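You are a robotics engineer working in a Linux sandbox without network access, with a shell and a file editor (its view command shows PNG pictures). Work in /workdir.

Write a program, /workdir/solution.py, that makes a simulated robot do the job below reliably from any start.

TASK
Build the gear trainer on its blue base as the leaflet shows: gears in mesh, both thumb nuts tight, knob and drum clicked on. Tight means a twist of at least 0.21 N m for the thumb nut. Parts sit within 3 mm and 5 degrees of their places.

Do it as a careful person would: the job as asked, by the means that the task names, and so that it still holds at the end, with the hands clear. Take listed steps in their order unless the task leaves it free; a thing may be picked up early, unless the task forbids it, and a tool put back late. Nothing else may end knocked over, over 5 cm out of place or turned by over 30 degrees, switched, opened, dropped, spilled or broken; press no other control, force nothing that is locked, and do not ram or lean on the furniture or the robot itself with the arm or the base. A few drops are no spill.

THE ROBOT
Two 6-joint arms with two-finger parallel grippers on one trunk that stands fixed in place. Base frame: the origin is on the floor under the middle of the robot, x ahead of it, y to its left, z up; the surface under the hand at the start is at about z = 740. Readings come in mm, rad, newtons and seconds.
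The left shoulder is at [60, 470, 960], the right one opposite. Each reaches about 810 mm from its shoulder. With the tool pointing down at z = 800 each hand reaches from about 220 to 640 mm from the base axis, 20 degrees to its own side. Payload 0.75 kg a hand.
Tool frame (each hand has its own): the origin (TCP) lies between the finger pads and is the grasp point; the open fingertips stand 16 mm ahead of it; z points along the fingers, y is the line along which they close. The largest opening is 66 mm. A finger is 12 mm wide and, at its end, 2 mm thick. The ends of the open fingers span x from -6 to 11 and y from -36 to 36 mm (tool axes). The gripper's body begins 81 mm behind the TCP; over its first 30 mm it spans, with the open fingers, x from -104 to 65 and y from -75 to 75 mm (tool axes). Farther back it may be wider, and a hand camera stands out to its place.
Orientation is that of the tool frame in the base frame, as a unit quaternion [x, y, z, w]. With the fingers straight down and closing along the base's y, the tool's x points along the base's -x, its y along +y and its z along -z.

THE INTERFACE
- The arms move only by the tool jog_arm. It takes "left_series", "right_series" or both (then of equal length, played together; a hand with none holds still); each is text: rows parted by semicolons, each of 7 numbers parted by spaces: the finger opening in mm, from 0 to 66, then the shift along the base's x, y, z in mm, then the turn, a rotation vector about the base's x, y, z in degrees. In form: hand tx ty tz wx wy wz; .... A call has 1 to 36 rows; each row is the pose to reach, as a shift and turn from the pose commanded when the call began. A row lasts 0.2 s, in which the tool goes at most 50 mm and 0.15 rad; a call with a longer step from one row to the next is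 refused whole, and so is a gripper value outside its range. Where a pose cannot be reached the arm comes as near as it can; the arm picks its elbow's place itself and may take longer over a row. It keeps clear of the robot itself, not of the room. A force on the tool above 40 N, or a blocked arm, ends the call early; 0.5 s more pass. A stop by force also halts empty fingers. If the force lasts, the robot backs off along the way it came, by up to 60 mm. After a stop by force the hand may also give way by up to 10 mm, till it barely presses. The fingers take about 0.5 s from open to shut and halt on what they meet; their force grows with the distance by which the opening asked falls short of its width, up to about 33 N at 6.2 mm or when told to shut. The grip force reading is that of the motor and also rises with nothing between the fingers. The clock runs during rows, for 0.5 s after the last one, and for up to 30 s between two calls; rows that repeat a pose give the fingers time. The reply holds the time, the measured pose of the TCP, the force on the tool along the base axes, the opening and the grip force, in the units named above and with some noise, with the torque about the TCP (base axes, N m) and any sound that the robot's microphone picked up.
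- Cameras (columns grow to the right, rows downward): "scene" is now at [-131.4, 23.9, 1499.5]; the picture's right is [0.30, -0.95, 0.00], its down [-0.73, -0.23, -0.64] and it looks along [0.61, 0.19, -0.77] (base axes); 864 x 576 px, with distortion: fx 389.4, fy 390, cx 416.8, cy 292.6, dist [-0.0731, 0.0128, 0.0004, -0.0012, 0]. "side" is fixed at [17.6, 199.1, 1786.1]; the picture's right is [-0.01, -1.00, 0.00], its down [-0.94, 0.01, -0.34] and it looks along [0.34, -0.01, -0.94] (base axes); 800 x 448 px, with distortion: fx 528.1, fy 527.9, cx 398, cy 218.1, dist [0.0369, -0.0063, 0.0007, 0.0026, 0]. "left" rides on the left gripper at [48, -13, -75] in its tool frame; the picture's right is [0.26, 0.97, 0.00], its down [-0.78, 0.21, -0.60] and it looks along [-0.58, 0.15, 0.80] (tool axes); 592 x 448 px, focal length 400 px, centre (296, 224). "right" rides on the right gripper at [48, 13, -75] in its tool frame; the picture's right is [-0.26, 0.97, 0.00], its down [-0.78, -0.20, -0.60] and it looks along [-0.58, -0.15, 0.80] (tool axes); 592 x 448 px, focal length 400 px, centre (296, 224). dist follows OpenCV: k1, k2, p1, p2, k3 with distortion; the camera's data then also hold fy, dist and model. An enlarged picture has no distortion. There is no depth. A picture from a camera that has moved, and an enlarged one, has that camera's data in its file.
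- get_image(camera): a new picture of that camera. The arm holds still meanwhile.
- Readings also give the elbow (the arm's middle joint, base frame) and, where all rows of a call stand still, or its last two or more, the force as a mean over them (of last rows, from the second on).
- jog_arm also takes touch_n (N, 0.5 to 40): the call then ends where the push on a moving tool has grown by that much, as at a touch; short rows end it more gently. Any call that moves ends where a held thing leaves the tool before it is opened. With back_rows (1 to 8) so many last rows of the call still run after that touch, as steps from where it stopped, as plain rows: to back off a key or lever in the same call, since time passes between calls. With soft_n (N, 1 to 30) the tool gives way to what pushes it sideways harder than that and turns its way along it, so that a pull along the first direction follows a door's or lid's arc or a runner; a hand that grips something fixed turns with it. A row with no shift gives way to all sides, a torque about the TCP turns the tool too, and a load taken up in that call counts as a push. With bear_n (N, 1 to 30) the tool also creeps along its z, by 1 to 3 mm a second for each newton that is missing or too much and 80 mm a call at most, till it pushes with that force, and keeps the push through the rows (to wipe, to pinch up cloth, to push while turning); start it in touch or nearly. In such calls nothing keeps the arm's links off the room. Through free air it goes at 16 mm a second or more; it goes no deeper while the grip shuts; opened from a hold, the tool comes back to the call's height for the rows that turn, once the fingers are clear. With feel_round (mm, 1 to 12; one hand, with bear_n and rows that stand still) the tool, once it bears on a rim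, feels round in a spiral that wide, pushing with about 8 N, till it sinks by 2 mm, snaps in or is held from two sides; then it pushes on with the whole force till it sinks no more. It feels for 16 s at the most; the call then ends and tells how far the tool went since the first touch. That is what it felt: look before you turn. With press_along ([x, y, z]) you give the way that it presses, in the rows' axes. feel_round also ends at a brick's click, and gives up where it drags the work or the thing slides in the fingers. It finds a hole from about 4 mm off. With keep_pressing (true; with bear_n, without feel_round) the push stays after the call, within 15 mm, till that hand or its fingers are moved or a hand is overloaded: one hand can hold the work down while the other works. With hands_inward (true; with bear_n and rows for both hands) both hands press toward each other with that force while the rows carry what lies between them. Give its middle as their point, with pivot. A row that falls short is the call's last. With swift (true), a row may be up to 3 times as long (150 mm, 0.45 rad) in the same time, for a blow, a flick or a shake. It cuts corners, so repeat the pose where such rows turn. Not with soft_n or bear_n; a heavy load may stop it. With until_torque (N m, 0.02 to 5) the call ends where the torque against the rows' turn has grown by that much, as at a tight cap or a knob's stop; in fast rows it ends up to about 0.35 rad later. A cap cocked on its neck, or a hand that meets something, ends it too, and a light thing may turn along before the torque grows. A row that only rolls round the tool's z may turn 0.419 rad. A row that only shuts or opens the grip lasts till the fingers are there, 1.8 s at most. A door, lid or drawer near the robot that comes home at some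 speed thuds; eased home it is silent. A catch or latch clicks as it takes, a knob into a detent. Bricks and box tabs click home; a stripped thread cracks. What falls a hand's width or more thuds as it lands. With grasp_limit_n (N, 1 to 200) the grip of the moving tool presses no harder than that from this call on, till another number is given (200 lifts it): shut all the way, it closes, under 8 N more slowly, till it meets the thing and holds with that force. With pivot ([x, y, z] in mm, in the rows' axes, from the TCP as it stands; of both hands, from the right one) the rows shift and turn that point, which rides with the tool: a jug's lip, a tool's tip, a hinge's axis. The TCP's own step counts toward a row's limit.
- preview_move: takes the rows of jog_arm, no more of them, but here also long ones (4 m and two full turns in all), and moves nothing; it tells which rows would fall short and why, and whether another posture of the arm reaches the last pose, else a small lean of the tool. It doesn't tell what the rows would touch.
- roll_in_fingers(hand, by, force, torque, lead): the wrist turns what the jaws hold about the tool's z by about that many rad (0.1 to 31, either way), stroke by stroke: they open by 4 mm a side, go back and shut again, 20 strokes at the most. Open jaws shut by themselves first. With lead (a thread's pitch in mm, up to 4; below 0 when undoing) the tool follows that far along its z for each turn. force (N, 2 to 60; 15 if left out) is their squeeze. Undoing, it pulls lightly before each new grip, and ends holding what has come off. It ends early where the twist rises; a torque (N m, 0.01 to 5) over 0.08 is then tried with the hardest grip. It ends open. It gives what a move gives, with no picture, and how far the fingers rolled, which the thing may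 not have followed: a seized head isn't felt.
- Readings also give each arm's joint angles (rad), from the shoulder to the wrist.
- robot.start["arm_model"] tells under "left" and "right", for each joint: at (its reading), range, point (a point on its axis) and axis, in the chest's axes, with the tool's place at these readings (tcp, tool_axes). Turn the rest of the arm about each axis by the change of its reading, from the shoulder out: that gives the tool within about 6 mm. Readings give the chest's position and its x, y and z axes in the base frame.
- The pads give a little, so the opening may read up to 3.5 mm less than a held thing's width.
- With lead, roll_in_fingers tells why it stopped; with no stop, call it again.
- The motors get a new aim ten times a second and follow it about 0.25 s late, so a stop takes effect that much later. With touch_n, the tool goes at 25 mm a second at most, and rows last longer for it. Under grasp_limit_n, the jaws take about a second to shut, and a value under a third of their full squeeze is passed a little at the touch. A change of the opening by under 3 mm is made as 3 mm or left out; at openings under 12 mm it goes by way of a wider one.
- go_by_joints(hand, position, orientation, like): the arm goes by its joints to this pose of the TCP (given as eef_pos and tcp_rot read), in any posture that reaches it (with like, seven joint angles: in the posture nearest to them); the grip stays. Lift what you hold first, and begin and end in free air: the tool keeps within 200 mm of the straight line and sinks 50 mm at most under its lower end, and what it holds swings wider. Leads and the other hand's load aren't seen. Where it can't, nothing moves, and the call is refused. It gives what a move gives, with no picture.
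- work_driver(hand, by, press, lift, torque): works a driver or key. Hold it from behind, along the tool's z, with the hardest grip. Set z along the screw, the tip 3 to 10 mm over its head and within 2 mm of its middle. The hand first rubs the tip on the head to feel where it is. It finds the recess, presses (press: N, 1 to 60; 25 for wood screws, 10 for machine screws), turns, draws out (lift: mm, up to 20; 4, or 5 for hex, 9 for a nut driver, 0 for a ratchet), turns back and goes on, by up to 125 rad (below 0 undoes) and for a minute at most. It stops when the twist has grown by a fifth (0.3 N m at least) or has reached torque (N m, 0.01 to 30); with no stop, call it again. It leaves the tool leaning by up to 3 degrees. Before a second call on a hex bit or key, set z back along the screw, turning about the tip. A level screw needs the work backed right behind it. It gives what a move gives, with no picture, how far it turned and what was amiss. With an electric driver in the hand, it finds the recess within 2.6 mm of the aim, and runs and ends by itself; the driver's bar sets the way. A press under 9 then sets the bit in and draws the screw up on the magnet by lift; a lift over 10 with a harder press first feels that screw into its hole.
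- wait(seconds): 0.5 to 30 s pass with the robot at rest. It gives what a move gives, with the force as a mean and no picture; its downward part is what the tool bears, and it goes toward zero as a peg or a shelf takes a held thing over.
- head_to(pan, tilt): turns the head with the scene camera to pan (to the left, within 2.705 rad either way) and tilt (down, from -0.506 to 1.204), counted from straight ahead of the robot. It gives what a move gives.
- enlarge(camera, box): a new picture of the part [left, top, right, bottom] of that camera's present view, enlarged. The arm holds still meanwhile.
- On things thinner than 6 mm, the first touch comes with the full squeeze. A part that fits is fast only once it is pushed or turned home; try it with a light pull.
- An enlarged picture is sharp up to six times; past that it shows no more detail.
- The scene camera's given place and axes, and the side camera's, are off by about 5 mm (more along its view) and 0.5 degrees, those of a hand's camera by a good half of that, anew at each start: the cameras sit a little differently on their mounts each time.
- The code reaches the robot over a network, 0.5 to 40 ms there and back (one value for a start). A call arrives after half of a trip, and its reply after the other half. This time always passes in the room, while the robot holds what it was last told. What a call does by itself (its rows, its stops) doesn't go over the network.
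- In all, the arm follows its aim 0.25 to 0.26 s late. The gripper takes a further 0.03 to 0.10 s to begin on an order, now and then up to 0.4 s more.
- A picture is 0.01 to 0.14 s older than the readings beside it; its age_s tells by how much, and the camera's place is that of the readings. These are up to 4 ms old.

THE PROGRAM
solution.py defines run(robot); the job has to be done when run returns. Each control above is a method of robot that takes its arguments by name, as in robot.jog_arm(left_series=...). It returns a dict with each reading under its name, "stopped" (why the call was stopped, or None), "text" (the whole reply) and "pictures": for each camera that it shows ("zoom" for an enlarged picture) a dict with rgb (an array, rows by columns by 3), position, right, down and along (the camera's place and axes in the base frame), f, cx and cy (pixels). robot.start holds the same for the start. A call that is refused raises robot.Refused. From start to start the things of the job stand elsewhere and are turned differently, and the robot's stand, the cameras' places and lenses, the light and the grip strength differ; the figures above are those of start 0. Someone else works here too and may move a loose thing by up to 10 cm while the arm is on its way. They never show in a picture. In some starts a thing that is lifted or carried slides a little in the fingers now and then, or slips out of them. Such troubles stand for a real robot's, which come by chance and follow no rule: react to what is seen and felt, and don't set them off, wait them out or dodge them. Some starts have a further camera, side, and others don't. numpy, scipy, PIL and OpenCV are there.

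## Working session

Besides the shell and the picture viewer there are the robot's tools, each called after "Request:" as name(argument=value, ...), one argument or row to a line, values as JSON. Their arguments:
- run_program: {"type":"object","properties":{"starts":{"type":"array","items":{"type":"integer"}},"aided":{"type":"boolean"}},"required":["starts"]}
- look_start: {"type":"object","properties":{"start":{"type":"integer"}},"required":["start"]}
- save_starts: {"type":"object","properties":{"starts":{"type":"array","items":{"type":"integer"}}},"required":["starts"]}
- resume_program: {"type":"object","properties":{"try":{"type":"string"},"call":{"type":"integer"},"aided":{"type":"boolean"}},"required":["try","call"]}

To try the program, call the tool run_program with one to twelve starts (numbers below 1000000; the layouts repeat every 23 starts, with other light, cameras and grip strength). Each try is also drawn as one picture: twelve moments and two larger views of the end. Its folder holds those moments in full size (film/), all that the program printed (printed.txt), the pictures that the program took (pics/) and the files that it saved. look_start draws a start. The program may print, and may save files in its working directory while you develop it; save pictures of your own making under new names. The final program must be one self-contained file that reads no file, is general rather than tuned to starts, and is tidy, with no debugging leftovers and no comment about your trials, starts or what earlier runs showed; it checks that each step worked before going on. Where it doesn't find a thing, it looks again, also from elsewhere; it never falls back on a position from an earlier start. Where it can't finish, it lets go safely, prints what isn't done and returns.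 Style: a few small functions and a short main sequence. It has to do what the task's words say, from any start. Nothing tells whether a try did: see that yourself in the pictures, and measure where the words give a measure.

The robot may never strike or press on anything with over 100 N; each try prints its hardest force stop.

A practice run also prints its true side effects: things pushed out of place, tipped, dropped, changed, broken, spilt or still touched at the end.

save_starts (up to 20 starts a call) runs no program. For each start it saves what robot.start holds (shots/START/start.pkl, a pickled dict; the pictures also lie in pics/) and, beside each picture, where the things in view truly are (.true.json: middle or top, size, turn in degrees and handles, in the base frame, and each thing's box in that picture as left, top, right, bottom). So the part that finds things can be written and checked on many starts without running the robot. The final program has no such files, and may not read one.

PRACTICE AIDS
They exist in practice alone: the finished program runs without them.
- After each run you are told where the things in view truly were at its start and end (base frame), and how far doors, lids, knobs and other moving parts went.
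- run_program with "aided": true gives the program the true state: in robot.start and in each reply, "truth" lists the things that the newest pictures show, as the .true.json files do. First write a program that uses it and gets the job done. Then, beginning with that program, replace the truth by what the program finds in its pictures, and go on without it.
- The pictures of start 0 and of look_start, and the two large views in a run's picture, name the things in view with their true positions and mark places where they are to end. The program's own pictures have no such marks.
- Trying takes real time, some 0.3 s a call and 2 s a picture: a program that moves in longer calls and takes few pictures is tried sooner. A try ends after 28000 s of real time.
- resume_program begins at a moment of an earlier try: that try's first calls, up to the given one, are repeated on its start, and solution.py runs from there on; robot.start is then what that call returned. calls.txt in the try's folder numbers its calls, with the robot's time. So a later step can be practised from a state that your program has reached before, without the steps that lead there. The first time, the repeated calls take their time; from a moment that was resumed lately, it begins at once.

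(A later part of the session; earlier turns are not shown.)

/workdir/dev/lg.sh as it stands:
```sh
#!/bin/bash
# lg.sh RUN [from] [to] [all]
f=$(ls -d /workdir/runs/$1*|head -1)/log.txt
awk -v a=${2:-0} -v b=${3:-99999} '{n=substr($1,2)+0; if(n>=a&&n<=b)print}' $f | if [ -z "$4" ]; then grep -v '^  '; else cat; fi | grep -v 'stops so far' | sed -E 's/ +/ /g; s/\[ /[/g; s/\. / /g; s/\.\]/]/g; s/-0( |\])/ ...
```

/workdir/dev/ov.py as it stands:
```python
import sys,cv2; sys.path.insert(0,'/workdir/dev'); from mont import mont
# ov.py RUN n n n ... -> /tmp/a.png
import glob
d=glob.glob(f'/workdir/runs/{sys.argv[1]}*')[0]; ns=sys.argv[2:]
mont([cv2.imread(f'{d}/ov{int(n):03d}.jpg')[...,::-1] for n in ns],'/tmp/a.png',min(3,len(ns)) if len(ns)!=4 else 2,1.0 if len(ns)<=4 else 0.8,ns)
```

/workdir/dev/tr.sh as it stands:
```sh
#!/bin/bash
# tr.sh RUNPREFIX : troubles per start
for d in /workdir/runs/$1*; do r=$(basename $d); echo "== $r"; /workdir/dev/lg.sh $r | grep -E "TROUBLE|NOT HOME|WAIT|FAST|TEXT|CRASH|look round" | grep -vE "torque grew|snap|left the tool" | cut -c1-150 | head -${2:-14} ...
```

Request:
run_program(
  starts=[196,197,198,199,200,201,202,203,204,205,206,207],
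)

```text
start 196: the program ran to its end; ended at 1483 s after 650 calls; force stops 0; side effects: none; picture: runs/051_start196/film.png
truly, at the start (base frame, mm): brass bush middle [344.0, 391.0, 748.0], turned 41.0 degrees; brass bush middle [566.0, 411.0, 748.0], turned -19.0 degrees; brass bush middle [281.0, 272.0, 748.0], turned 140.0 degrees; brass bush middle [629.0, 140.0, 748.0], turned -73.0 degrees; brass bush middle [297.0, 130.0, 748.0], turned 152.0 degrees; brass bush middle [293.0, 65.0, 748.0], turned 4.0 degrees; red gear shaft middle [351.0, 247.0, 782.0], turned 78.0 degrees; white gear shaft middle [437.0, 320.0, 772.0], turned -59.0 degrees; green gear shaft middle [483.0, 178.0, 782.0], turned 43.0 degrees; bearing bridge middle [383.0, -88.0, 745.0], turned 102.0 degrees; spacer pillar middle [295.0, -163.0, 762.0], turned 127.0 degrees; spacer pillar middle [520.0, -130.0, 762.0], turned -104.0 degrees; thumb nut middle [602.0, -242.0, 747.0], turned -35.0 degrees; thumb nut middle [612.0, 48.0, 747.0], turned -159.0 degrees; hand knob middle [636.0, -55.0, 748.0], turned -60.0 degrees; output drum middle [468.0, -203.0, 748.0], turned 153.0 degrees
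truly, at the end (base frame, mm): brass bush middle [497.0, 10.0, 811.0], turned -139.0 degrees; brass bush middle [497.0, 10.0, 757.0], turned -28.0 degrees; brass bush middle [497.0, 58.0, 811.0], turned -149.0 degrees; brass bush middle [497.0, -38.0, 811.0], turned -92.0 degrees; brass bush middle [497.0, -38.0, 757.0], turned 102.0 degrees; brass bush middle [497.0, 58.0, 757.0], turned 85.0 degrees; red gear shaft middle [497.0, 58.0, 792.0], turned 41.0 degrees; white gear shaft middle [498.0, 10.0, 786.0], turned 48.0 degrees; green gear shaft middle [497.0, -38.0, 792.0], turned -47.0 degrees; bearing bridge middle [497.0, 10.0, 806.0], turned 90.0 degrees; spacer pillar middle [497.0, 114.0, 780.0], turned 107.0 degrees; spacer pillar middle [497.0, -94.0, 780.0], turned -119.0 degrees; thumb nut middle [497.0, -94.0, 818.0], turned -7.0 degrees; thumb nut middle [497.0, 114.0, 818.0], turned 121.0 degrees; hand knob middle [497.0, 58.0, 831.0], turned -60.0 degrees; output drum middle [497.0, -38.0, 831.0], turned 130.0 degrees

start 197: the program ran to its end; ended at 1585 s after 710 calls; force stops 0; side effects: none; picture: runs/051_start197/film.png
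truly, at the start (base frame, mm): brass bush middle [544.0, 179.0, 748.0], turned -20.0 degrees; brass bush middle [673.0, 108.0, 748.0], turned 7.0 degrees; brass bush middle [292.0, -24.0, 748.0], turned 37.0 degrees; brass bush middle [381.0, 91.0, 748.0], turned 147.0 degrees; brass bush middle [381.0, -6.0, 748.0], turned 135.0 degrees; brass bush middle [283.0, 167.0, 748.0], turned 13.0 degrees; red gear shaft middle [605.0, 33.0, 782.0], turned -9.0 degrees; white gear shaft middle [641.0, 194.0, 772.0], turned -135.0 degrees; green gear shaft middle [704.0, 343.0, 782.0], turned 135.0 degrees; bearing bridge middle [370.0, 266.0, 745.0], turned -84.0 degrees; spacer pillar middle [542.0, -298.0, 762.0], turned -146.0 degrees; spacer pillar middle [552.0, -147.0, 762.0], turned -83.0 degrees; thumb nut middle [645.0, -230.0, 747.0], turned -103.0 degrees; thumb nut middle [356.0, -75.0, 747.0], turned -154.0 degrees; hand knob middle [591.0, -43.0, 748.0], turned 69.0 degrees; output drum middle [453.0, -194.0, 748.0], turned 84.0 degrees
truly, at the end (base frame, mm): brass bush middle [497.0, 10.0, 811.0], turned -34.0 degrees; brass bush middle [497.0, -38.0, 811.0], turned -24.0 degrees; brass bush middle [497.0, 10.0, 757.0], turned 55.0 degrees; brass bush middle [497.0, 58.0, 757.0], turned 172.0 degrees; brass bush middle [497.0, -38.0, 757.0], turned 92.0 degrees; brass bush middle [497.0, 58.0, 811.0], turned 89.0 degrees; red gear shaft middle [497.0, 58.0, 792.0], turned -48.0 degrees; white gear shaft middle [497.0, 10.0, 786.0], turned -62.0 degrees; green gear shaft middle [497.0, -38.0, 792.0], turned 109.0 degrees; bearing bridge middle [497.0, 10.0, 806.0], turned 90.0 degrees; spacer pillar middle [497.0, 114.0, 780.0], turned -82.0 degrees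; spacer pillar middle [497.0, -95.0, 780.0], turned -78.0 degrees; thumb nut middle [497.0, -94.0, 818.0], turned -96.0 degrees; thumb nut middle [497.0, 114.0, 818.0], turned -143.0 degrees; hand knob middle [497.0, 58.0, 831.0], turned 125.0 degrees; output drum middle [497.0, -38.0, 831.0], turned 59.0 degrees
Trying again: the thumb nut slipped out of the fingers

start 198: the program ran to its end; ended at 1886 s after 858 calls; force stops 0; side effects: none; picture: runs/051_start198/film.png
truly, at the start (base frame, mm): brass bush middle [712.0, 338.0, 748.0], turned 27.0 degrees; brass bush middle [373.0, 393.0, 748.0], turned 145.0 degrees; brass bush middle [339.0, 207.0, 748.0], turned -84.0 degrees; brass bush middle [330.0, 91.0, 748.0], turned 147.0 degrees; brass bush middle [555.0, 175.0, 748.0], turned 113.0 degrees; brass bush middle [573.0, 56.0, 748.0], turned -173.0 degrees; red gear shaft middle [423.0, 201.0, 782.0], turned 73.0 degrees; white gear shaft middle [373.0, 308.0, 776.0], turned -52.0 degrees; green gear shaft middle [644.0, 64.0, 782.0], turned 167.0 degrees; bearing bridge middle [332.0, -83.0, 745.0], turned -85.0 degrees; spacer pillar middle [457.0, -155.0, 762.0], turned 126.0 degrees; spacer pillar middle [274.0, -32.0, 762.0], turned -174.0 degrees; thumb nut middle [589.0, -57.0, 747.0], turned 16.0 degrees; thumb nut middle [524.0, -343.0, 747.0], turned 100.0 degrees; hand knob middle [513.0, -198.0, 748.0], turned 173.0 degrees; output drum middle [512.0, -287.0, 748.0], turned 76.0 degrees
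truly, at the end (base frame, mm): brass bush middle [497.0, -38.0, 811.0], turned -11.0 degrees; brass bush middle [497.0, -38.0, 757.0], turned -46.0 degrees; brass bush middle [497.0, 10.0, 811.0], turned 129.0 degrees; brass bush middle [497.0, 58.0, 757.0], turned 134.0 degrees; brass bush middle [497.0, 10.0, 757.0], turned 96.0 degrees; brass bush middle [497.0, 58.0, 811.0], turned -148.0 degrees; red gear shaft middle [497.0, 58.0, 792.0], turned 50.0 degrees; white gear shaft middle [498.0, 10.0, 786.0], turned -118.0 degrees; green gear shaft middle [497.0, -38.0, 792.0], turned 142.0 degrees; bearing bridge middle [497.0, 9.0, 806.0], turned 90.0 degrees; spacer pillar middle [497.0, -94.0, 780.0], turned 126.0 degrees; spacer pillar middle [497.0, 114.0, 780.0], turned -144.0 degrees; thumb nut middle [497.0, -94.0, 818.0], turned 22.0 degrees; thumb nut middle [497.0, 114.0, 818.0], turned 46.0 degrees; hand knob middle [497.0, 58.0, 831.0], turned 123.0 degrees; output drum middle [497.0, -38.0, 831.0], turned 127.0 degrees
Trying again: the bush isn't where it was
Trying again: the bush isn't where it was
Trying again: the bush isn't where it was
Trying again: the bush isn't where it was
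Trying again: the bush isn't where it was

start 199: the program ran to its end; ended at 1373 s after 596 calls; force stops 0; side effects: none; picture: runs/051_start199/film.png
truly, at the start (base frame, mm): brass bush middle [256.0, 123.0, 748.0], turned 92.0 degrees; brass bush middle [213.0, 257.0, 748.0], turned -148.0 degrees; brass bush middle [252.0, 50.0, 748.0], turned -103.0 degrees; brass bush middle [274.0, 310.0, 748.0], turned -51.0 degrees; brass bush middle [208.0, -34.0, 748.0], turned -53.0 degrees; brass bush middle [556.0, 172.0, 748.0], turned -128.0 degrees; red gear shaft middle [530.0, 58.0, 782.0], turned 148.0 degrees; white gear shaft middle [406.0, 93.0, 776.0], turned -8.0 degrees; green gear shaft middle [494.0, -60.0, 770.0], turned -127.0 degrees; bearing bridge middle [316.0, -4.0, 745.0], turned -90.0 degrees; spacer pillar middle [239.0, -291.0, 762.0], turned 102.0 degrees; spacer pillar middle [571.0, -371.0, 762.0], turned 48.0 degrees; thumb nut middle [563.0, -143.0, 747.0], turned -11.0 degrees; thumb nut middle [234.0, -243.0, 747.0], turned -168.0 degrees; hand knob middle [536.0, -272.0, 748.0], turned -70.0 degrees; output drum middle [350.0, -344.0, 748.0], turned -42.0 degrees
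truly, at the end (base frame, mm): brass bush middle [397.0, -138.0, 757.0], turned 146.0 degrees; brass bush middle [397.0, -138.0, 811.0], turned 37.0 degrees; brass bush middle [397.0, -90.0, 757.0], turned -89.0 degrees; brass bush middle [397.0, -90.0, 811.0], turned 74.0 degrees; brass bush middle [397.0, -42.0, 757.0], turned -127.0 degrees; brass bush middle [397.0, -42.0, 811.0], turned -154.0 degrees; red gear shaft middle [397.0, -42.0, 792.0], turned 136.0 degrees; white gear shaft middle [397.0, -90.0, 786.0], turned -84.0 degrees; green gear shaft middle [397.0, -138.0, 792.0], turned 178.0 degrees; bearing bridge middle [397.0, -90.0, 806.0], turned -90.0 degrees; spacer pillar middle [397.0, -194.0, 780.0], turned 102.0 degrees; spacer pillar middle [397.0, 14.0, 780.0], turned 93.0 degrees; thumb nut middle [397.0, 14.0, 818.0], turned 16.0 degrees; thumb nut middle [397.0, -194.0, 818.0], turned -158.0 degrees; hand knob middle [397.0, -42.0, 831.0], turned -40.0 degrees; output drum middle [397.0, -138.0, 831.0], turned -22.0 degrees

start 200: the program ran to its end; ended at 1549 s after 671 calls; force stops 0; side effects: none; picture: runs/051_start200/film.png
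truly, at the start (base frame, mm): brass bush middle [388.0, -14.0, 748.0], turned -49.0 degrees; brass bush middle [371.0, 186.0, 748.0], turned -105.0 degrees; brass bush middle [351.0, -76.0, 748.0], turned -18.0 degrees; brass bush middle [473.0, 195.0, 748.0], turned 133.0 degrees; brass bush middle [654.0, -206.0, 748.0], turned 42.0 degrees; brass bush middle [385.0, -152.0, 748.0], turned 19.0 degrees; red gear shaft middle [295.0, 195.0, 782.0], turned 16.0 degrees; white gear shaft middle [579.0, -6.0, 772.0], turned -42.0 degrees; green gear shaft middle [386.0, 96.0, 782.0], turned 68.0 degrees; bearing bridge middle [396.0, -315.0, 745.0], turned -62.0 degrees; spacer pillar middle [555.0, -228.0, 762.0], turned 156.0 degrees; spacer pillar middle [291.0, -361.0, 762.0], turned -35.0 degrees; thumb nut middle [641.0, -265.0, 747.0], turned -147.0 degrees; thumb nut middle [660.0, -508.0, 747.0], turned 1.0 degrees; hand knob middle [392.0, -579.0, 748.0], turned -34.0 degrees; output drum middle [592.0, -432.0, 748.0], turned -6.0 degrees
truly, at the end (base frame, mm): brass bush middle [497.0, -238.0, 757.0], turned -84.0 degrees; brass bush middle [497.0, -142.0, 811.0], turned -151.0 degrees; brass bush middle [497.0, -142.0, 757.0], turned -28.0 degrees; brass bush middle [497.0, -238.0, 811.0], turned 69.0 degrees; brass bush middle [498.0, -190.0, 811.0], turned 52.0 degrees; brass bush middle [497.0, -190.0, 757.0], turned 10.0 degrees; red gear shaft middle [497.0, -142.0, 792.0], turned -107.0 degrees; white gear shaft middle [497.0, -190.0, 786.0], turned 29.0 degrees; green gear shaft middle [497.0, -238.0, 792.0], turned 108.0 degrees; bearing bridge middle [497.0, -190.0, 806.0], turned -90.0 degrees; spacer pillar middle [497.0, -294.0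, 780.0], turned 152.0 degrees; spacer pillar middle [497.0, -86.0, 780.0], turned 55.0 degrees; thumb nut middle [497.0, -294.0, 818.0], turned -155.0 degrees; thumb nut middle [497.0, -86.0, 818.0], turned 40.0 degrees; hand knob middle [497.0, -142.0, 831.0], turned 20.0 degrees; output drum middle [497.0, -238.0, 831.0], turned 19.0 degrees
Trying again: the bush isn't where it was

start 201: the program ran to its end; ended at 1649 s after 758 calls; force stops 0; side effects: none; picture: runs/051_start201/film.png
truly, at the start (base frame, mm): brass bush middle [294.0, 184.0, 748.0], turned 53.0 degrees; brass bush middle [430.0, 285.0, 748.0], turned -169.0 degrees; brass bush middle [327.0, 316.0, 748.0], turned -138.0 degrees; brass bush middle [496.0, 187.0, 748.0], turned 137.0 degrees; brass bush middle [628.0, 195.0, 748.0], turned -147.0 degrees; brass bush middle [309.0, 60.0, 748.0], turned 34.0 degrees; red gear shaft middle [609.0, 44.0, 782.0], turned 53.0 degrees; white gear shaft middle [435.0, 395.0, 776.0], turned 146.0 degrees; green gear shaft middle [635.0, 351.0, 782.0], turned 85.0 degrees; bearing bridge middle [392.0, 89.0, 745.0], turned 83.0 degrees; spacer pillar middle [322.0, -234.0, 762.0], turned 63.0 degrees; spacer pillar middle [602.0, -318.0, 762.0], turned -24.0 degrees; thumb nut middle [431.0, -222.0, 747.0], turned -48.0 degrees; thumb nut middle [626.0, -39.0, 747.0], turned 81.0 degrees; hand knob middle [577.0, -161.0, 748.0], turned 99.0 degrees; output drum middle [354.0, -106.0, 748.0], turned -5.0 degrees
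truly, at the end (base frame, mm): brass bush middle [497.0, 58.0, 811.0], turned -8.0 degrees; brass bush middle [497.0, 58.0, 757.0], turned -98.0 degrees; brass bush middle [497.0, -38.0, 757.0], turned 43.0 degrees; brass bush middle [497.0, 10.0, 757.0], turned 146.0 degrees; brass bush middle [497.0, 10.0, 811.0], turned -168.0 degrees; brass bush middle [497.0, -39.0, 811.0], turned -60.0 degrees; red gear shaft middle [497.0, 58.0, 792.0], turned 17.0 degrees; white gear shaft middle [497.0, 10.0, 786.0], turned 62.0 degrees; green gear shaft middle [497.0, -38.0, 792.0], turned 16.0 degrees; bearing bridge middle [497.0, 9.0, 806.0], turned -90.0 degrees; spacer pillar middle [497.0, 113.0, 780.0], turned 107.0 degrees; spacer pillar middle [497.0, -94.0, 780.0], turned -1.0 degrees; thumb nut middle [497.0, 114.0, 818.0], turned -128.0 degrees; thumb nut middle [497.0, -94.0, 818.0], turned 168.0 degrees; hand knob middle [497.0, 58.0, 831.0], turned 89.0 degrees; output drum middle [497.0, -38.0, 831.0], turned -51.0 degrees
Trying again: the bush slipped out of the fingers
Trying again: the white gear slipped out of the fingers
Trying again: the bush slipped out of the fingers

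start 202: the program ran to its end; ended at 1775 s after 765 calls; force stops 0; side effects: none; picture: runs/051_start202/film.png
truly, at the start (base frame, mm): brass bush middle [441.0, 46.0, 748.0], turned 123.0 degrees; brass bush middle [474.0, 145.0, 748.0], turned 176.0 degrees; brass bush middle [374.0, 147.0, 748.0], turned 155.0 degrees; brass bush middle [328.0, -132.0, 748.0], turned 52.0 degrees; brass bush middle [445.0, 232.0, 748.0], turned -14.0 degrees; brass bush middle [338.0, -238.0, 748.0], turned -168.0 degrees; red gear shaft middle [620.0, -48.0, 782.0], turned 70.0 degrees; white gear shaft middle [706.0, 98.0, 772.0], turned 140.0 degrees; green gear shaft middle [529.0, 244.0, 782.0], turned -177.0 degrees; bearing bridge middle [424.0, -138.0, 745.0], turned 92.0 degrees; spacer pillar middle [545.0, -351.0, 762.0], turned 3.0 degrees; spacer pillar middle [594.0, -427.0, 762.0], turned -130.0 degrees; thumb nut middle [615.0, -302.0, 747.0], turned 88.0 degrees; thumb nut middle [386.0, -442.0, 747.0], turned -111.0 degrees; hand knob middle [345.0, -334.0, 748.0], turned -135.0 degrees; output drum middle [472.0, -368.0, 748.0], turned 116.0 degrees
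truly, at the end (base frame, mm): brass bush middle [547.0, -188.0, 757.0], turned 86.0 degrees; brass bush middle [547.0, -92.0, 811.0], turned 135.0 degrees; brass bush middle [547.0, -140.0, 811.0], turned 169.0 degrees; brass bush middle [547.0, -140.0, 757.0], turned 52.0 degrees; brass bush middle [547.0, -188.0, 811.0], turned -70.0 degrees; brass bush middle [547.0, -92.0, 757.0], turned -121.0 degrees; red gear shaft middle [547.0, -92.0, 792.0], turned 98.0 degrees; white gear shaft middle [547.0, -140.0, 786.0], turned 174.0 degrees; green gear shaft middle [547.0, -188.0, 792.0], turned -86.0 degrees; bearing bridge middle [547.0, -140.0, 806.0], turned -90.0 degrees; spacer pillar middle [547.0, -36.0, 780.0], turned -104.0 degrees; spacer pillar middle [547.0, -244.0, 780.0], turned -100.0 degrees; thumb nut middle [547.0, -244.0, 818.0], turned 101.0 degrees; thumb nut middle [547.0, -36.0, 818.0], turned 134.0 degrees; hand knob middle [547.0, -92.0, 831.0], turned -50.0 degrees; output drum middle [547.0, -188.0, 831.0], turned 132.0 degrees

start 203: the program ran to its end; ended at 1431 s after 658 calls; force stops 0; side effects: none; picture: runs/051_start203/film.png
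truly, at the start (base frame, mm): brass bush middle [693.0, 276.0, 748.0], turned 89.0 degrees; brass bush middle [378.0, 275.0, 748.0], turned 59.0 degrees; brass bush middle [345.0, 210.0, 748.0], turned 51.0 degrees; brass bush middle [301.0, 288.0, 748.0], turned 164.0 degrees; brass bush middle [346.0, 87.0, 748.0], turned 71.0 degrees; brass bush middle [326.0, 425.0, 748.0], turned 82.0 degrees; red gear shaft middle [358.0, 341.0, 782.0], turned -14.0 degrees; white gear shaft middle [466.0, 245.0, 776.0], turned -20.0 degrees; green gear shaft middle [603.0, 195.0, 782.0], turned -32.0 degrees; bearing bridge middle [336.0, -82.0, 745.0], turned -44.0 degrees; spacer pillar middle [580.0, -155.0, 762.0], turned 50.0 degrees; spacer pillar middle [567.0, -20.0, 762.0], turned 96.0 degrees; thumb nut middle [297.0, -222.0, 747.0], turned -97.0 degrees; thumb nut middle [477.0, -212.0, 747.0], turned 102.0 degrees; hand knob middle [388.0, -249.0, 748.0], turned 114.0 degrees; output drum middle [558.0, 30.0, 748.0], turned 83.0 degrees
truly, at the end (base frame, mm): brass bush middle [447.0, 12.0, 811.0], turned 27.0 degrees; brass bush middle [447.0, 12.0, 757.0], turned -21.0 degrees; brass bush middle [447.0, 108.0, 757.0], turned 52.0 degrees; brass bush middle [447.0, 59.0, 811.0], turned 78.0 degrees; brass bush middle [447.0, 60.0, 757.0], turned 79.0 degrees; brass bush middle [447.0, 108.0, 811.0], turned 68.0 degrees; red gear shaft middle [447.0, 108.0, 792.0], turned -20.0 degrees; white gear shaft middle [447.0, 60.0, 786.0], turned -44.0 degrees; green gear shaft middle [447.0, 12.0, 792.0], turned -64.0 degrees; bearing bridge middle [447.0, 59.0, 806.0], turned -90.0 degrees; spacer pillar middle [447.0, -44.0, 780.0], turned 69.0 degrees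; spacer pillar middle [447.0, 164.0, 780.0], turned 24.0 degrees; thumb nut middle [447.0, 164.0, 818.0], turned -43.0 degrees; thumb nut middle [447.0, -44.0, 818.0], turned 116.0 degrees; hand knob middle [447.0, 108.0, 831.0], turned -66.0 degrees; output drum middle [447.0, 12.0, 831.0], turned 84.0 degrees

start 204: the program ran to its end; ended at 1665 s after 719 calls; force stops 0; side effects: none; picture: runs/051_start204/film.png
truly, at the start (base frame, mm): brass bush middle [555.0, 124.0, 748.0], turned -25.0 degrees; brass bush middle [437.0, 29.0, 748.0], turned -93.0 degrees; brass bush middle [412.0, 219.0, 748.0], turned -117.0 degrees; brass bush middle [313.0, 187.0, 748.0], turned 51.0 degrees; brass bush middle [417.0, -62.0, 748.0], turned -15.0 degrees; brass bush middle [561.0, -15.0, 748.0], turned -83.0 degrees; red gear shaft middle [401.0, 282.0, 782.0], turned 98.0 degrees; white gear shaft middle [574.0, 196.0, 772.0], turned -176.0 degrees; green gear shaft middle [352.0, 375.0, 782.0], turned 71.0 degrees; bearing bridge middle [352.0, -52.0, 745.0], turned -92.0 degrees; spacer pillar middle [535.0, -126.0, 762.0], turned -147.0 degrees; spacer pillar middle [449.0, -243.0, 762.0], turned -160.0 degrees; thumb nut middle [540.0, -182.0, 747.0], turned -131.0 degrees; thumb nut middle [415.0, -155.0, 747.0], turned -133.0 degrees; hand knob middle [405.0, -391.0, 748.0], turned 123.0 degrees; output drum middle [506.0, -302.0, 748.0], turned 33.0 degrees
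truly, at the end (base frame, mm): brass bush middle [497.0, 58.0, 811.0], turned -34.0 degrees; brass bush middle [497.0, 10.0, 757.0], turned -122.0 degrees; brass bush middle [497.0, 58.0, 757.0], turned -162.0 degrees; brass bush middle [497.0, 10.0, 811.0], turned -159.0 degrees; brass bush middle [497.0, -38.0, 757.0], turned -44.0 degrees; brass bush middle [497.0, -38.0, 811.0], turned -122.0 degrees; red gear shaft middle [497.0, 58.0, 792.0], turned 58.0 degrees; white gear shaft middle [497.0, 10.0, 786.0], turned 180.0 degrees; green gear shaft middle [497.0, -38.0, 792.0], turned -161.0 degrees; bearing bridge middle [497.0, 10.0, 806.0], turned -90.0 degrees; spacer pillar middle [497.0, -94.0, 780.0], turned -122.0 degrees; spacer pillar middle [497.0, 114.0, 780.0], turned -107.0 degrees; thumb nut middle [497.0, -94.0, 818.0], turned -114.0 degrees; thumb nut middle [497.0, 114.0, 818.0], turned -9.0 degrees; hand knob middle [497.0, 58.0, 831.0], turned 6.0 degrees; output drum middle [497.0, -38.0, 831.0], turned 82.0 degrees
Trying again: the bush slipped out of the fingers

start 205: the program ran to its end; ended at 1591 s after 732 calls; force stops 0; side effects: none; picture: runs/051_start205/film.png
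truly, at the start (base frame, mm): brass bush middle [606.0, 172.0, 748.0], turned 155.0 degrees; brass bush middle [415.0, 301.0, 748.0], turned -92.0 degrees; brass bush middle [642.0, 52.0, 748.0], turned -139.0 degrees; brass bush middle [658.0, 247.0, 748.0], turned 7.0 degrees; brass bush middle [341.0, 229.0, 748.0], turned 140.0 degrees; brass bush middle [578.0, -23.0, 748.0], turned -160.0 degrees; red gear shaft middle [415.0, 236.0, 782.0], turned -45.0 degrees; white gear shaft middle [416.0, 79.0, 772.0], turned -92.0 degrees; green gear shaft middle [703.0, 324.0, 782.0], turned -130.0 degrees; bearing bridge middle [346.0, 47.0, 745.0], turned -79.0 degrees; spacer pillar middle [696.0, -290.0, 762.0], turned -117.0 degrees; spacer pillar middle [533.0, -244.0, 762.0], turned -172.0 degrees; thumb nut middle [349.0, -263.0, 747.0], turned -154.0 degrees; thumb nut middle [418.0, -229.0, 747.0], turned -135.0 degrees; hand knob middle [618.0, -128.0, 748.0], turned -127.0 degrees; output drum middle [621.0, -308.0, 748.0], turned 39.0 degrees
truly, at the end (base frame, mm): brass bush middle [497.0, 10.0, 757.0], turned 141.0 degrees; brass bush middle [497.0, 58.0, 757.0], turned -26.0 degrees; brass bush middle [497.0, -38.0, 811.0], turned -164.0 degrees; brass bush middle [497.0, 10.0, 811.0], turned -18.0 degrees; brass bush middle [497.0, -38.0, 757.0], turned -19.0 degrees; brass bush middle [497.0, 58.0, 811.0], turned 38.0 degrees; red gear shaft middle [497.0, 58.0, 792.0], turned -78.0 degrees; white gear shaft middle [497.0, 10.0, 786.0], turned 11.0 degrees; green gear shaft middle [497.0, -38.0, 792.0], turned -169.0 degrees; bearing bridge middle [497.0, 10.0, 806.0], turned -90.0 degrees; spacer pillar middle [497.0, -94.0, 780.0], turned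 -48.0 degrees; spacer pillar middle [497.0, 114.0, 780.0], turned -111.0 degrees; thumb nut middle [497.0, 114.0, 818.0], turned 28.0 degrees; thumb nut middle [497.0, -94.0, 818.0], turned -136.0 degrees; hand knob middle [497.0, 58.0, 831.0], turned -118.0 degrees; output drum middle [497.0, -38.0, 831.0], turned 68.0 degrees

start 206: the program ran to its end; ended at 1638 s after 776 calls; force stops 0; side effects: none; picture: runs/051_start206/film.png
truly, at the start (base frame, mm): brass bush middle [350.0, 284.0, 748.0], turned 14.0 degrees; brass bush middle [308.0, 174.0, 748.0], turned -76.0 degrees; brass bush middle [287.0, 249.0, 748.0], turned 47.0 degrees; brass bush middle [363.0, 122.0, 748.0], turned 66.0 degrees; brass bush middle [597.0, 107.0, 748.0], turned -83.0 degrees; brass bush middle [573.0, 15.0, 748.0], turned -62.0 degrees; red gear shaft middle [430.0, 122.0, 782.0], turned -33.0 degrees; white gear shaft middle [649.0, 249.0, 772.0], turned -62.0 degrees; green gear shaft middle [459.0, 346.0, 782.0], turned 147.0 degrees; bearing bridge middle [334.0, -67.0, 745.0], turned -69.0 degrees; spacer pillar middle [584.0, -199.0, 762.0], turned 99.0 degrees; spacer pillar middle [387.0, -270.0, 762.0], turned 30.0 degrees; thumb nut middle [359.0, -319.0, 747.0], turned -56.0 degrees; thumb nut middle [497.0, -346.0, 747.0], turned 134.0 degrees; hand knob middle [379.0, -407.0, 748.0], turned 180.0 degrees; output drum middle [598.0, -309.0, 748.0], turned -52.0 degrees
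truly, at the end (base frame, mm): brass bush middle [497.0, -38.0, 757.0], turned -162.0 degrees; brass bush middle [497.0, 58.0, 757.0], turned 26.0 degrees; brass bush middle [497.0, 10.0, 811.0], turned -173.0 degrees; brass bush middle [497.0, 10.0, 757.0], turned 110.0 degrees; brass bush middle [497.0, -38.0, 811.0], turned -88.0 degrees; brass bush middle [497.0, 58.0, 811.0], turned 78.0 degrees; red gear shaft middle [497.0, 58.0, 792.0], turned -32.0 degrees; white gear shaft middle [497.0, 10.0, 786.0], turned -55.0 degrees; green gear shaft middle [497.0, -38.0, 792.0], turned -92.0 degrees; bearing bridge middle [497.0, 10.0, 806.0], turned 90.0 degrees; spacer pillar middle [497.0, -94.0, 780.0], turned 115.0 degrees; spacer pillar middle [497.0, 114.0, 780.0], turned 64.0 degrees; thumb nut middle [497.0, 114.0, 818.0], turned 127.0 degrees; thumb nut middle [497.0, -94.0, 818.0], turned 132.0 degrees; hand knob middle [497.0, 58.0, 831.0], turned 64.0 degrees; output drum middle [497.0, -38.0, 831.0], turned -28.0 degrees

start 207: the program ran to its end; ended at 1734 s after 756 calls; force stops 0; side effects: none; picture: runs/051_start207/film.png
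truly, at the start (base frame, mm): brass bush middle [346.0, 116.0, 748.0], turned -64.0 degrees; brass bush middle [357.0, 585.0, 748.0], turned 105.0 degrees; brass bush middle [257.0, 364.0, 748.0], turned -83.0 degrees; brass bush middle [583.0, 382.0, 748.0], turned 131.0 degrees; brass bush middle [362.0, 168.0, 748.0], turned 103.0 degrees; brass bush middle [714.0, 482.0, 748.0], turned -30.0 degrees; red gear shaft middle [290.0, 456.0, 782.0], turned -151.0 degrees; white gear shaft middle [336.0, 300.0, 776.0], turned 109.0 degrees; green gear shaft middle [473.0, 373.0, 782.0], turned -105.0 degrees; bearing bridge middle [579.0, 159.0, 745.0], turned -98.0 degrees; spacer pillar middle [484.0, -102.0, 762.0], turned -17.0 degrees; spacer pillar middle [424.0, -59.0, 762.0], turned 155.0 degrees; thumb nut middle [285.0, -9.0, 747.0], turned -87.0 degrees; thumb nut middle [575.0, -24.0, 747.0], turned -147.0 degrees; hand knob middle [300.0, -184.0, 748.0], turned 111.0 degrees; output drum middle [431.0, -128.0, 748.0], turned 168.0 degrees
truly, at the end (base frame, mm): brass bush middle [447.0, 112.0, 757.0], turned -61.0 degrees; brass bush middle [447.0, 160.0, 811.0], turned 37.0 degrees; brass bush middle [447.0, 208.0, 811.0], turned -86.0 degrees; brass bush middle [447.0, 160.0, 757.0], turned 103.0 degrees; brass bush middle [447.0, 208.0, 757.0], turned 101.0 degrees; brass bush middle [447.0, 112.0, 811.0], turned 71.0 degrees; red gear shaft middle [447.0, 208.0, 792.0], turned -180.0 degrees; white gear shaft middle [448.0, 160.0, 786.0], turned 109.0 degrees; green gear shaft middle [447.0, 112.0, 792.0], turned -138.0 degrees; bearing bridge middle [447.0, 160.0, 806.0], turned -90.0 degrees; spacer pillar middle [447.0, 56.0, 780.0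], turned -26.0 degrees; spacer pillar middle [447.0, 264.0, 780.0], turned 93.0 degrees; thumb nut middle [447.0, 264.0, 818.0], turned -86.0 degrees; thumb nut middle [447.0, 56.0, 818.0], turned -134.0 degrees; hand knob middle [447.0, 208.0, 831.0], turned 37.0 degrees; output drum middle [447.0, 112.0, 831.0], turned -93.0 degrees
Trying again: the bush slipped out of the fingers
Trying again: the bush slipped out of the fingers
Trying again: the bush has moved
Trying again: the thumb nut isn't in its place
```

```bash
cd /workdir; bash dev/tr.sh 051 16
```

```text
== 051_start196
c224 t467 WAIT thumb nut [609 50.2 746.6] left 16.25 [298.1 56.8 740 ]
c454 t1027 FAST True [0 0 0 0 0 0 30 36.9] counted 0.02 seen [-0.4 -0.1 1 ]
c575 t1343 FAST True [0 0 0 0 0 0 27.4 37.2] counted 0.08 seen [0.4 -0.2 -0.1]
== 051_start197
c163 t380 WAIT knob [577.7 -45 748.6] right 15.56 [378.2 52.8 740 ]
c391 t835 TROUBLE the thumb nut slipped out of the fingers
c531 t1163 FAST True [0 0 0 0 0 0 30.1 32.9] counted 0.07 seen [-0.2 0.3 1.5]
c636 t1455 FAST True [0 0 0 0 0 0 41] counted 0.02 seen [0.2 0.4 1.8]
== 051_start198
c60 t142 TROUBLE the bush isn't where it was
c257 t529 WAIT bush [574.7 56.4 750.9] left 17.05 [302.6 98.6 740 ]
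c263 t559 TROUBLE the bush isn't where it was
c272 t575 WAIT thumb nut [591.4 -56.8 746.7] right 14.62 [620.5 -349.4 740 ]
c290 t620 WAIT bush [574.8 56.3 750.9] left 23.11 [302.6 98.6 740 ]
c298 t651 TROUBLE the bush isn't where it was
c307 t671 WAIT bush [574.8 56.3 750.9] left 29.11 [302.6 98.6 740 ]
c311 t698 TROUBLE the bush isn't where it was
c320 t714 WAIT bush [574.8 56.3 750.9] left 35.11 [302.6 98.6 740 ]
c324 t740 TROUBLE the bush isn't where it was
c333 t757 WAIT bush [574.8 56.3 750.9] left 35.68 [393.8 -80.9 740 ]
c629 t1402 FAST True [0 0 0 0 0 0 0 25 27.1 35.9 37.9] counted 0.10 seen [-0.3 -0.1 0.9]
c789 t1755 FAST True [0 0 0 0 0 0 0 21.1 36.2] counted 0.17 seen [-0.4 -0.4 0.8]
== 051_start199
c40 t106 look round ['bush'] 0 0
c448 t1006 FAST True [0 0 0 0 0 0 38] counted 0.03 seen [-0.2 -0.5 1.1]
c535 t1268 FAST True [0 0 0 0 0 0 43.2] counted 0.00 seen [0.1 0.1 0.8]
== 051_start200
c60 t173 TROUBLE the bush isn't where it was
c492 t1152 FAST True [0 0 0 0 0 0 24.1 31.9 35 ] counted 0.02 seen [-0.4 0.1 1.2]
c609 t1446 FAST True [0 0 0 0 0 0 29 40.1] counted 0.05 seen [0.2 -0.5 -0.5]
== 051_start201
c64 t144 TROUBLE the bush slipped out of the fingers
c135 t293 TROUBLE the white gear slipped out of the fingers
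c296 t613 WAIT thumb nut [626.9 -37.3 746.7] right 21.33 [527.3 -348.1 740 ]
c406 t833 TROUBLE the bush slipped out of the fingers
c558 t1216 FAST True [0 0 0 0 0 0 29.9 44.9] counted 0.00 seen [-0.2 0.2 0.6]
c682 t1516 FAST True [0 0 0 0 0 0 38.9] counted 0.10 seen [-0.1 0.4 1.5]
== 051_start202
c614 t1393 FAST True [0 0 0 0 0 0 0 0 0 0 0 0 0 0 0 0 0 0 0 0 0 16.7 17.2 36.9] counted 0.00 seen [0 -0.2 0.8]
c699 t1660 FAST True [0 0 0 0 0 0 48.1] counted 0.00 seen [0.4 0 0.8]
== 051_start203
c462 t969 FAST True [0 0 0 0 0 0 23.5 23 24.1 42 ] counted 0.09 seen [0.2 -0.1 -0.5]
c570 t1267 FAST True [0 0 0 0 0 0 32.8 37 ] counted 0.03 seen [0.4 -0.1 -0.7]
== 051_start204
c97 t225 WAIT bush [566.2 -17.7 750.9] right 22.19 [306.3 53 740 ]
c108 t254 TROUBLE the bush slipped out of the fingers
c511 t1191 FAST True [0 0 0 0 0 0 23.9 34 34 ] counted 0.00 seen [0.4 0.2 -0.3]
c643 t1519 FAST True [0 0 0 0 0 0 33 16 19 33] counted 0.01 seen [0 -0.2 0 ]
== 051_start205
c158 t312 WAIT bush [583.3 -22.8 750.9] right 19.07 [531.3 -395.1 740 ]
c528 t1138 FAST True [0 0 0 0 0 0 35.4 42 ] counted 0.00 seen [-0.3 0.1 0.6]
c659 t1457 FAST True [0 0 0 0 0 0 0 33 39] counted 0.02 seen [-0.1 -0.3 0.4]
== 051_start206
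c105 t226 WAIT bush [568.1 12.3 750.9] left 14.41 [297 98.2 740 ]
c540 t1127 FAST True [0 0 0 0 0 0 0 29 27.9 38.1] counted 0.08 seen [-0.4 -0.1 0.5]
c673 t1450 FAST True [0 0 0 0 0 0 25.2 36 ] counted 0.05 seen [0.2 -0.3 -0.8]
== 051_start207
c298 t576 TROUBLE the bush slipped out of the fingers
c339 t683 TROUBLE the bush slipped out of the fingers
c352 t710 TROUBLE the bush has moved
c428 t876 NOT HOME thumb nut 1.09 4.49 24.21
c428 t876 TROUBLE the thumb nut isn't in its place
c548 t1222 FAST True [0 0 0 0 0 0 33.3 36.9] counted 0.00 seen [-0.4 0.1 0.7]
c671 t1559 FAST True [0 0 0 0 0 0 31 41.3] counted 0.02 seen [-0.3 0.1 0.9]
```

```bash
cd /workdir && grep -E "LEG|TROUBLE|sight left bush|sight right bush|look round" runs/051_start198/log.txt | head -60 | cut -c1-200
```

```text
c34 t79 LEG bush 0 [555.3 175.9 750.9] tilt 0.21 left 1.78 last lean -15.13 slack 18
c39 t102 sight left bush span 20 rough 0.70 score 0.73 n 95 tilt 0.21 off [-0.7  0.   0.1  0.  -0.  -0. ] [ov013 n39]
c39 t102 sight left bush span 20 rough 0.46 score 0.32 n 142 tilt 179.79 off [ 3.4 -0.9  0.1 -0.  -0.  -0. ] [ov014 n39]
c41 t106 sight left bush span 5.54 rough 0.71 score 0.75 n 101 tilt 0.21 off [-0.3  0.4  0.1  0.   0.  -0. ] [ov015 n41]
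c41 t106 sight left bush span 5.54 rough 0.32 score 0.26 n 142 tilt 179.78 off [-0.2  0.3 -0.1 -0.  -0.  -0. ] [ov016 n41]
c56 t127 sight left bush span 12.78 rough 0.66 score 0.79 n 96 tilt 0.22 off [ 0.4  0.5  0.5 -0.1  0.2 -0. ] [ov022 n56]
c56 t127 sight left bush span 12.78 rough 0.36 score 0.40 n 142 tilt 179.56 off [ 0.6  0.4  9.  -0.   0.4 -0.1] [ov023 n56]
c56 t127 LEG bush 48.00 [330.4  90.4 750.9] tilt 0.09 left 0.67 last lean -10.02 slack 18
c58 t138 sight left bush span 20 rough 0.75 score 0.66 n 93 tilt 0.09 off [ 0.1 -0.1  0.2 -0.  -0.  -0. ] [ov024 n58]
c58 t138 sight left bush span 20 rough 0.55 score 0.31 n 140 tilt 179.90 off [ 4.6 -3.3  0.  -0.  -0.   0. ] [ov025 n58]
c60 t142 sight left bush span 5.69 rough 0.01 score 0.03 n 93 tilt 0.10 off [ 0.  -0.2 -0.   0.  -0.   0. ] [ov026 n60]
c60 t142 sight left bush span 5.69 rough 0.00 score 0.03 n 139 tilt 179.91 off [ 0. -0.  0.  0. -0.  0.] [ov027 n60]
c60 t142 sight left bush span 38.00 rough 0.06 score 0.03 n 93 tilt 0.13 off [ 2.2  3.5  0.1  0.1  0.  -0. ] [ov028 n60]
c60 t142 sight left bush span 38.00 rough 0.06 score 0.03 n 143 tilt 178.09 off [ 4.4 -4.4  5.5  1.7  0.9  0. ] [ov029 n60]
c60 t142 TROUBLE the bush isn't where it was
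c62 t156 sight left bush span 12.77 rough 0.07 score 0.00 n 0 tilt 0.33 off [ -0.3   0.3 -12.2   0.2   0.2   0. ] [ov031 n62]
c62 t156 sight left bush span 12.77 rough 0.10 score 0.44 n 63 tilt 179.95 off [-0.2  0.1 -6.8 -0.  -0.   0. ] [ov032 n62]
c62 t156 sight left bush span 37.76 rough 0.63 score 0.49 n 113 tilt 5.96 off [ -5.8 -37.6  15.5   6.    0.1  -0.7] [ov033 n62]
c62 t156 sight left bush span 37.76 rough 0.61 score 0.32 n 151 tilt 171.45 off [ -6.2 -36.   20.3   8.4  -1.3  -0.1] [ov034 n62]
c70 t167 LEG bush 48.00 [383.  169.  750.9] tilt 0.13 left 0.74 last lean -10.11 slack 18
c73 t187 sight left bush span 20 rough 0.70 score 0.66 n 93 tilt 0.13 off [-0.1 -0.1  0.1  0.  -0.  -0. ] [ov035 n73]
c73 t187 sight left bush span 20 rough 0.47 score 0.29 n 140 tilt 179.85 off [ 5.1 -0.1  0.1  0.  -0.   0. ] [ov036 n73]
c75 t191 sight left bush span 5.42 rough 0.71 score 0.72 n 96 tilt 0.11 off [-0.2  0.5  0.2 -0.   0.  -0. ] [ov037 n75]
c75 t191 sight left bush span 5.43 rough 0.33 score 0.19 n 141 tilt 179.84 off [ 2.5  0.6  0.2  0.  -0.   0.1] [ov038 n75]
c99 t230 sight left bush span 12.77 rough 0.69 score 0.82 n 94 tilt 0.35 off [ 0.1 -0.3  0.8  0.1  0.3  0. ] [ov044 n99]
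c99 t230 sight left bush span 12.77 rough 0.37 score 0.39 n 141 tilt 179.63 off [ 0.3 -0.3  9.4  0.2  0.3  0. ] [ov045 n99]
c99 t230 LEG bush -48.00 [371.4 392.4 750.9] tilt 0.14 left 3.40 last lean 29.90 slack 18
c102 t242 sight left bush span 20 rough 0.77 score 0.47 n 89 tilt 0.13 off [-1.7 -0.8 -0.  -0.   0.   0. ] [ov046 n102]
c102 t242 sight left bush span 20 rough 0.64 score 0.42 n 139 tilt 179.89 off [-3.5  0.8  0.1 -0.   0.  -0. ] [ov047 n102]
c104 t245 sight left bush span 5.63 rough 0.73 score 0.67 n 71 tilt 0.18 off [ 0.6  0.4  0.1  0.  -0.  -0. ] [ov048 n104]
c104 t245 sight left bush span 5.64 rough 0.48 score 0.31 n 107 tilt 179.78 off [ 0.4  1.5  0.2  0.1 -0.   0.1] [ov049 n104]
c123 t277 sight left bush span 12.76 rough 0.39 score 0.77 n 71 tilt 0.12 off [ 0.2 -0.8 -3.5  0.1 -0.  -0. ] [ov055 n123]
c123 t277 sight left bush span 12.76 rough 0.34 score 0.51 n 107 tilt 179.66 off [ 0.2 -0.8  4.9  0.3  0.   0. ] [ov056 n123]
c123 t277 LEG white gear 0 [371.1 306.4 770.1] tilt 0.17 left 2.25 last lean -14.88 slack 18
c148 t328 LEG red gear 48.00 [422.1 200.8 763.8] tilt 0.14 left 0.54 last lean -9.97 slack 18
c172 t367 LEG green gear -48.00 [645.1  64.8 778.4] tilt 0.35 left 6.00 last lean 39.82 slack 18
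c199 t422 LEG pillar 104.00 [275.5 -33.4 761.5] tilt 0.20 left 0.05 last lean -5.09 slack 18
c229 t476 LEG pillar -104.00 [ 459.4 -155.6  761.4] tilt 0.12 right 0.21 last lean -10.09 slack 18
c263 t559 sight left bush span 20 rough 0.38 score 0.46 n 83 tilt 0.24 off [ 0.3  0.1 -0.   0.   0.   0. ] [ov097 n263]
c263 t559 sight left bush span 20 rough 0.35 score 0.47 n 131 tilt 179.76 off [-0.  -2.1  0.1 -0.  -0.  -0. ] [ov098 n263]
c263 t559 sight left bush span 37.83 rough 0.40 score 0.69 n 84 tilt 4.06 off [ 0.  -2.4 -8.7 -4.  -0.3  0.2] [ov099 n263]
c263 t559 sight left bush span 37.83 rough 0.45 score 0.51 n 107 tilt 170.92 off [-0.1 -2.1 -0.1 -5.4 -7.1  0. ] [ov100 n263]
c263 t559 TROUBLE the bush isn't where it was
c296 t648 sight left bush span 20 rough 0.53 score 0.46 n 83 tilt 0.11 off [-0.1 -0.  -0.   0.   0.   0. ] [ov109 n296]
c296 t648 sight left bush span 20 rough 0.45 score 0.47 n 131 tilt 179.89 off [-0.4 -2.1  0.1 -0.  -0.  -0. ] [ov110 n296]
c298 t651 sight left bush span 5 rough 0.43 score 0.50 n 71 tilt 0.11 off [-0.3  0.2 -0.1  0.  -0.  -0. ] [ov111 n298]
c298 t651 sight left bush span 5 rough 0.32 score 0.27 n 107 tilt 179.89 off [-1.5  0.2  0.1  0.   0.  -0. ] [ov112 n298]
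c298 t651 sight left bush span 37.82 rough 0.46 score 0.68 n 71 tilt 0.44 off [-1.1 -0.3 -4.3 -0.2 -0.3 -0. ] [ov113 n298]
c298 t651 sight left bush span 37.82 rough 0.49 score 0.52 n 105 tilt 171.71 off [-1.1 -0.3  4.4  3.2  7.7  0. ] [ov114 n298]
c298 t651 TROUBLE the bush isn't where it was
c311 t698 sight left bush span 20 rough 0.42 score 0.45 n 83 tilt 0.13 off [ 0.2 -0.1 -0.   0.   0.   0. ] [ov115 n311]
c311 t698 sight left bush span 20 rough 0.39 score 0.47 n 131 tilt 179.87 off [-0.1 -2.2  0.1 -0.  -0.  -0. ] [ov116 n311]
c311 t698 sight left bush span 37.83 rough 0.43 score 0.68 n 84 tilt 3.28 off [-0.1 -2.3 -8.2 -3.2 -0.8 -0.2] [ov117 n311]
c311 t698 sight left bush span 37.83 rough 0.48 score 0.50 n 109 tilt 171.62 off [-0.1 -2.2  0.3 -4.6 -7.   0. ] [ov118 n311]
c311 t698 TROUBLE the bush isn't where it was
c324 t740 sight left bush span 20 rough 0.37 score 0.47 n 83 tilt 0.14 off [-0.2 -0.6 -0.   0.   0.   0. ] [ov119 n324]
c324 t740 sight left bush span 20 rough 0.34 score 0.47 n 131 tilt 179.86 off [-0.  -1.9  0.1 -0.  -0.  -0. ] [ov120 n324]
c324 t740 sight left bush span 37.83 rough 0.39 score 0.65 n 83 tilt 0.48 off [-0.1 -1.5 -7.1  0.3  0.4 -0. ] [ov121 n324]
c324 t740 sight left bush span 37.83 rough 0.42 score 0.49 n 107 tilt 167.60 off [-0.  -1.9  0.1 -9.2 -8.3  0.2] [ov122 n324]
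c324 t740 TROUBLE the bush isn't where it was
```

```bash
cd /workdir && python dev/ov.py 051_start198 97 99 111 113; grep -n "c26[0-3] \|c29[4-8] \|c33[3-9] \|c34[0-9] " runs/051_start198/log.txt | cut -c1-210
```

```text
326:  c262 t559 move left free miss [-0.7 -0.2  0.8 -0.2 -0.3  0.2] q [ -1.4   6.9 -12.2  -0.7  12.3  -2.4] hd [ 1  1  1  1 -1 -1] F [ 1.3 -0.4  3.6] gap 35.50 
327:c263 t559 sight left bush span 20 rough 0.38 score 0.46 n 83 tilt 0.24 off [ 0.3  0.1 -0.   0.   0.   0. ] [ov097 n263]
328:c263 t559 sight left bush span 20 rough 0.35 score 0.47 n 131 tilt 179.76 off [-0.  -2.1  0.1 -0.  -0.  -0. ] [ov098 n263]
329:c263 t559 sight left bush span 37.83 rough 0.40 score 0.69 n 84 tilt 4.06 off [ 0.  -2.4 -8.7 -4.  -0.3  0.2] [ov099 n263]
330:c263 t559 sight left bush span 37.83 rough 0.45 score 0.51 n 107 tilt 170.92 off [-0.1 -2.1 -0.1 -5.4 -7.1  0. ] [ov100 n263]
331:c263 t559 TROUBLE the bush isn't where it was
332:c263 t559 CHECKPOINT 8 cpu 118.53
357:  c295 t648 move left free miss [-1.6 -0.1  0.6 -0.3 -0.2 -0.1] q [ -1.1   8.9 -16.6  -5.5  13.    6.7] hd [ 1  1  1  1 -1 -1] F [-0.4  0.4  3.8] gap 35.50 
358:c296 t648 sight left bush span 20 rough 0.53 score 0.46 n 83 tilt 0.11 off [-0.1 -0.  -0.   0.   0.   0. ] [ov109 n296]
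359:c296 t648 sight left bush span 20 rough 0.45 score 0.47 n 131 tilt 179.89 off [-0.4 -2.1  0.1 -0.  -0.  -0. ] [ov110 n296]
360:  c297 t651 move left free miss [-0.7  0.8 -2.5  0.   0.2  0.1] q [ 0.8 -1.9 -4.1 -2.1  2.3  0.6] hd [ 1  1  1  1 -1 -1] F [-5.1  3.4  3.7] gap 35.50 
361:c298 t651 sight left bush span 5 rough 0.43 score 0.50 n 71 tilt 0.11 off [-0.3  0.2 -0.1  0.  -0.  -0. ] [ov111 n298]
362:c298 t651 sight left bush span 5 rough 0.32 score 0.27 n 107 tilt 179.89 off [-1.5  0.2  0.1  0.   0.  -0. ] [ov112 n298]
363:c298 t651 sight left bush span 37.82 rough 0.46 score 0.68 n 71 tilt 0.44 off [-1.1 -0.3 -4.3 -0.2 -0.3 -0. ] [ov113 n298]
364:c298 t651 sight left bush span 37.82 rough 0.49 score 0.52 n 105 tilt 171.71 off [-1.1 -0.3  4.4  3.2  7.7  0. ] [ov114 n298]
365:c298 t651 TROUBLE the bush isn't where it was
366:c298 t651 CHECKPOINT 8 cpu 150.10
386:c333 t757 WAIT bush [574.8  56.3 750.9] left 35.68 [393.8 -80.9 740. ]
387:  c335 t780 move left free miss [-1.8 -1.6 -0.9  0.4  0.3 -0.5] q [ -4.1  -7.2  12.8   4.3 -14.4  -2. ] hd [ 1  1  1  1 -1 -1] F [ 2.6 -1.9  4. ] gap 44.50 
388:c336 t780 sight left bush span 20 rough 0.73 score 0.73 n 109 tilt 0.13 off [-0.6 -0.3  0.1 -0.  -0.  -0. ] [ov123 n336]
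389:c336 t780 sight left bush span 20 rough 0.47 score 0.33 n 146 tilt 179.86 off [-0.1 -1.7  0.  -0.  -0.   0. ] [ov124 n336]
390:  c337 t783 move left free miss [-0.3  1.1 -2.   0.1  0.1  0. ] q [ 1.3 -0.6 -5.3 -0.8  2.3  2.4] hd [ 1  1  1  1 -1 -1] F [-6.5  3.8  2.3] gap 44.50 
391:c338 t783 sight left bush span 5 rough 0.76 score 0.76 n 111 tilt 0.12 off [ 0.1 -0.1  0.3 -0.  -0.  -0. ] [ov125 n338]
392:c338 t783 sight left bush span 5 rough 0.33 score 0.23 n 147 tilt 179.87 off [ 0.6 -1.4  0.3 -0.   0.  -0. ] [ov126 n338]
393:  c339 t784 move left free miss [ 3.  -0.4  1.2 -0.3 -0.6  0.2] q [ 1.3 -3.6  9.4  1.7  5.7  0.3] hd [ 1  1 -1  1 -1 -1] F [ 6.  -4.1  2.6] gap 44.50 
394:  c340 t786 move left free miss [ 1.6  0.   3.  -0.  -0.2  0.1] q [ 1.  -1.7 13.4  3.4 -8.1 -4. ] hd [ 1 -1  1  1  1 -1] F [11.  -7.3 -5.8] gap 44.50 
395:  c341 t787 move left free miss [ 0.3  1.9 -1.7  0.3 -0.   0.2] q [ 1.   1.  -6.2  5.8  3.1 -2.2] hd [ 1  1  1  1 -1 -1] F [ 3.6 -2.   2.7] gap 44.50 
396:  c342 t788 move left free miss [ 0.3  0.5 -1.4  0.2  0.3  0.3] q [ 0.7 -9.1 14.6  2.7 -9.5 -8.4] hd [ 1  1 -1  1  1 -1] F [-11.4   7.5   3. ] gap 44.50 
397:c343 t790 gripped bush gap 24.80 force 33.30 in tool [10.1 -0.3 25.2] planned [11.2  0.  26.2]
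398:c343 t790 turn 1.32 clash 0.00
399:  c345 t796 move left free miss [-0.8 -0.2  0.7  0.1  0.  -0.2] q [-1.1  1.   0.2 -0.1 -2.6  1.4] hd [ 1  1  1  1 -1 -1] F [-0.5  0.9  3.5] gap 24.80 
400:c346 t796 sight left base span 2.72 rough 0.59 score 0.58 n 25 tilt 0.01 off [ 0.1  0.1  0.1  0.  -0.   0. ] [ov127 n346]
401:c346 t796 load left bush first 0.73 score 0.73 off (tool) [-0.1  0.  -0.1  0.   0.  -0.2] [ov128 n346]
402:  c347 t798 move left free miss [-0.9  1.7 -2.2  0.6  0.2  0.2] q [-1.  -2.2 -0.4  7.1 -7.1 -9.4] hd [-1  1  1  1 -1 -1] F [-3.5  6.1  3.6] gap 24.80 
403:c348 t798 sight left base span 2.05 rough 0.39 score 0.49 n 15 tilt 0.00 off [ 0. -0.  0.  0. -0. -0.] [ov129 n348]
404:c348 t798 load left bush first 0.75 score 0.75 off (tool) [-0.   0.  -0.   0.   0.  -0.2] [ov130 n348]
405:  c349 t799 move left free miss [ 0.1  1.  -1.3  0.   0.   0.1] q [ 0.9  0.5 -5.8 -0.4  5.1  0.4] hd [-1  1  1  1 -1 -1] F [ 2.2 -3.3  0.8] gap 24.80 
```

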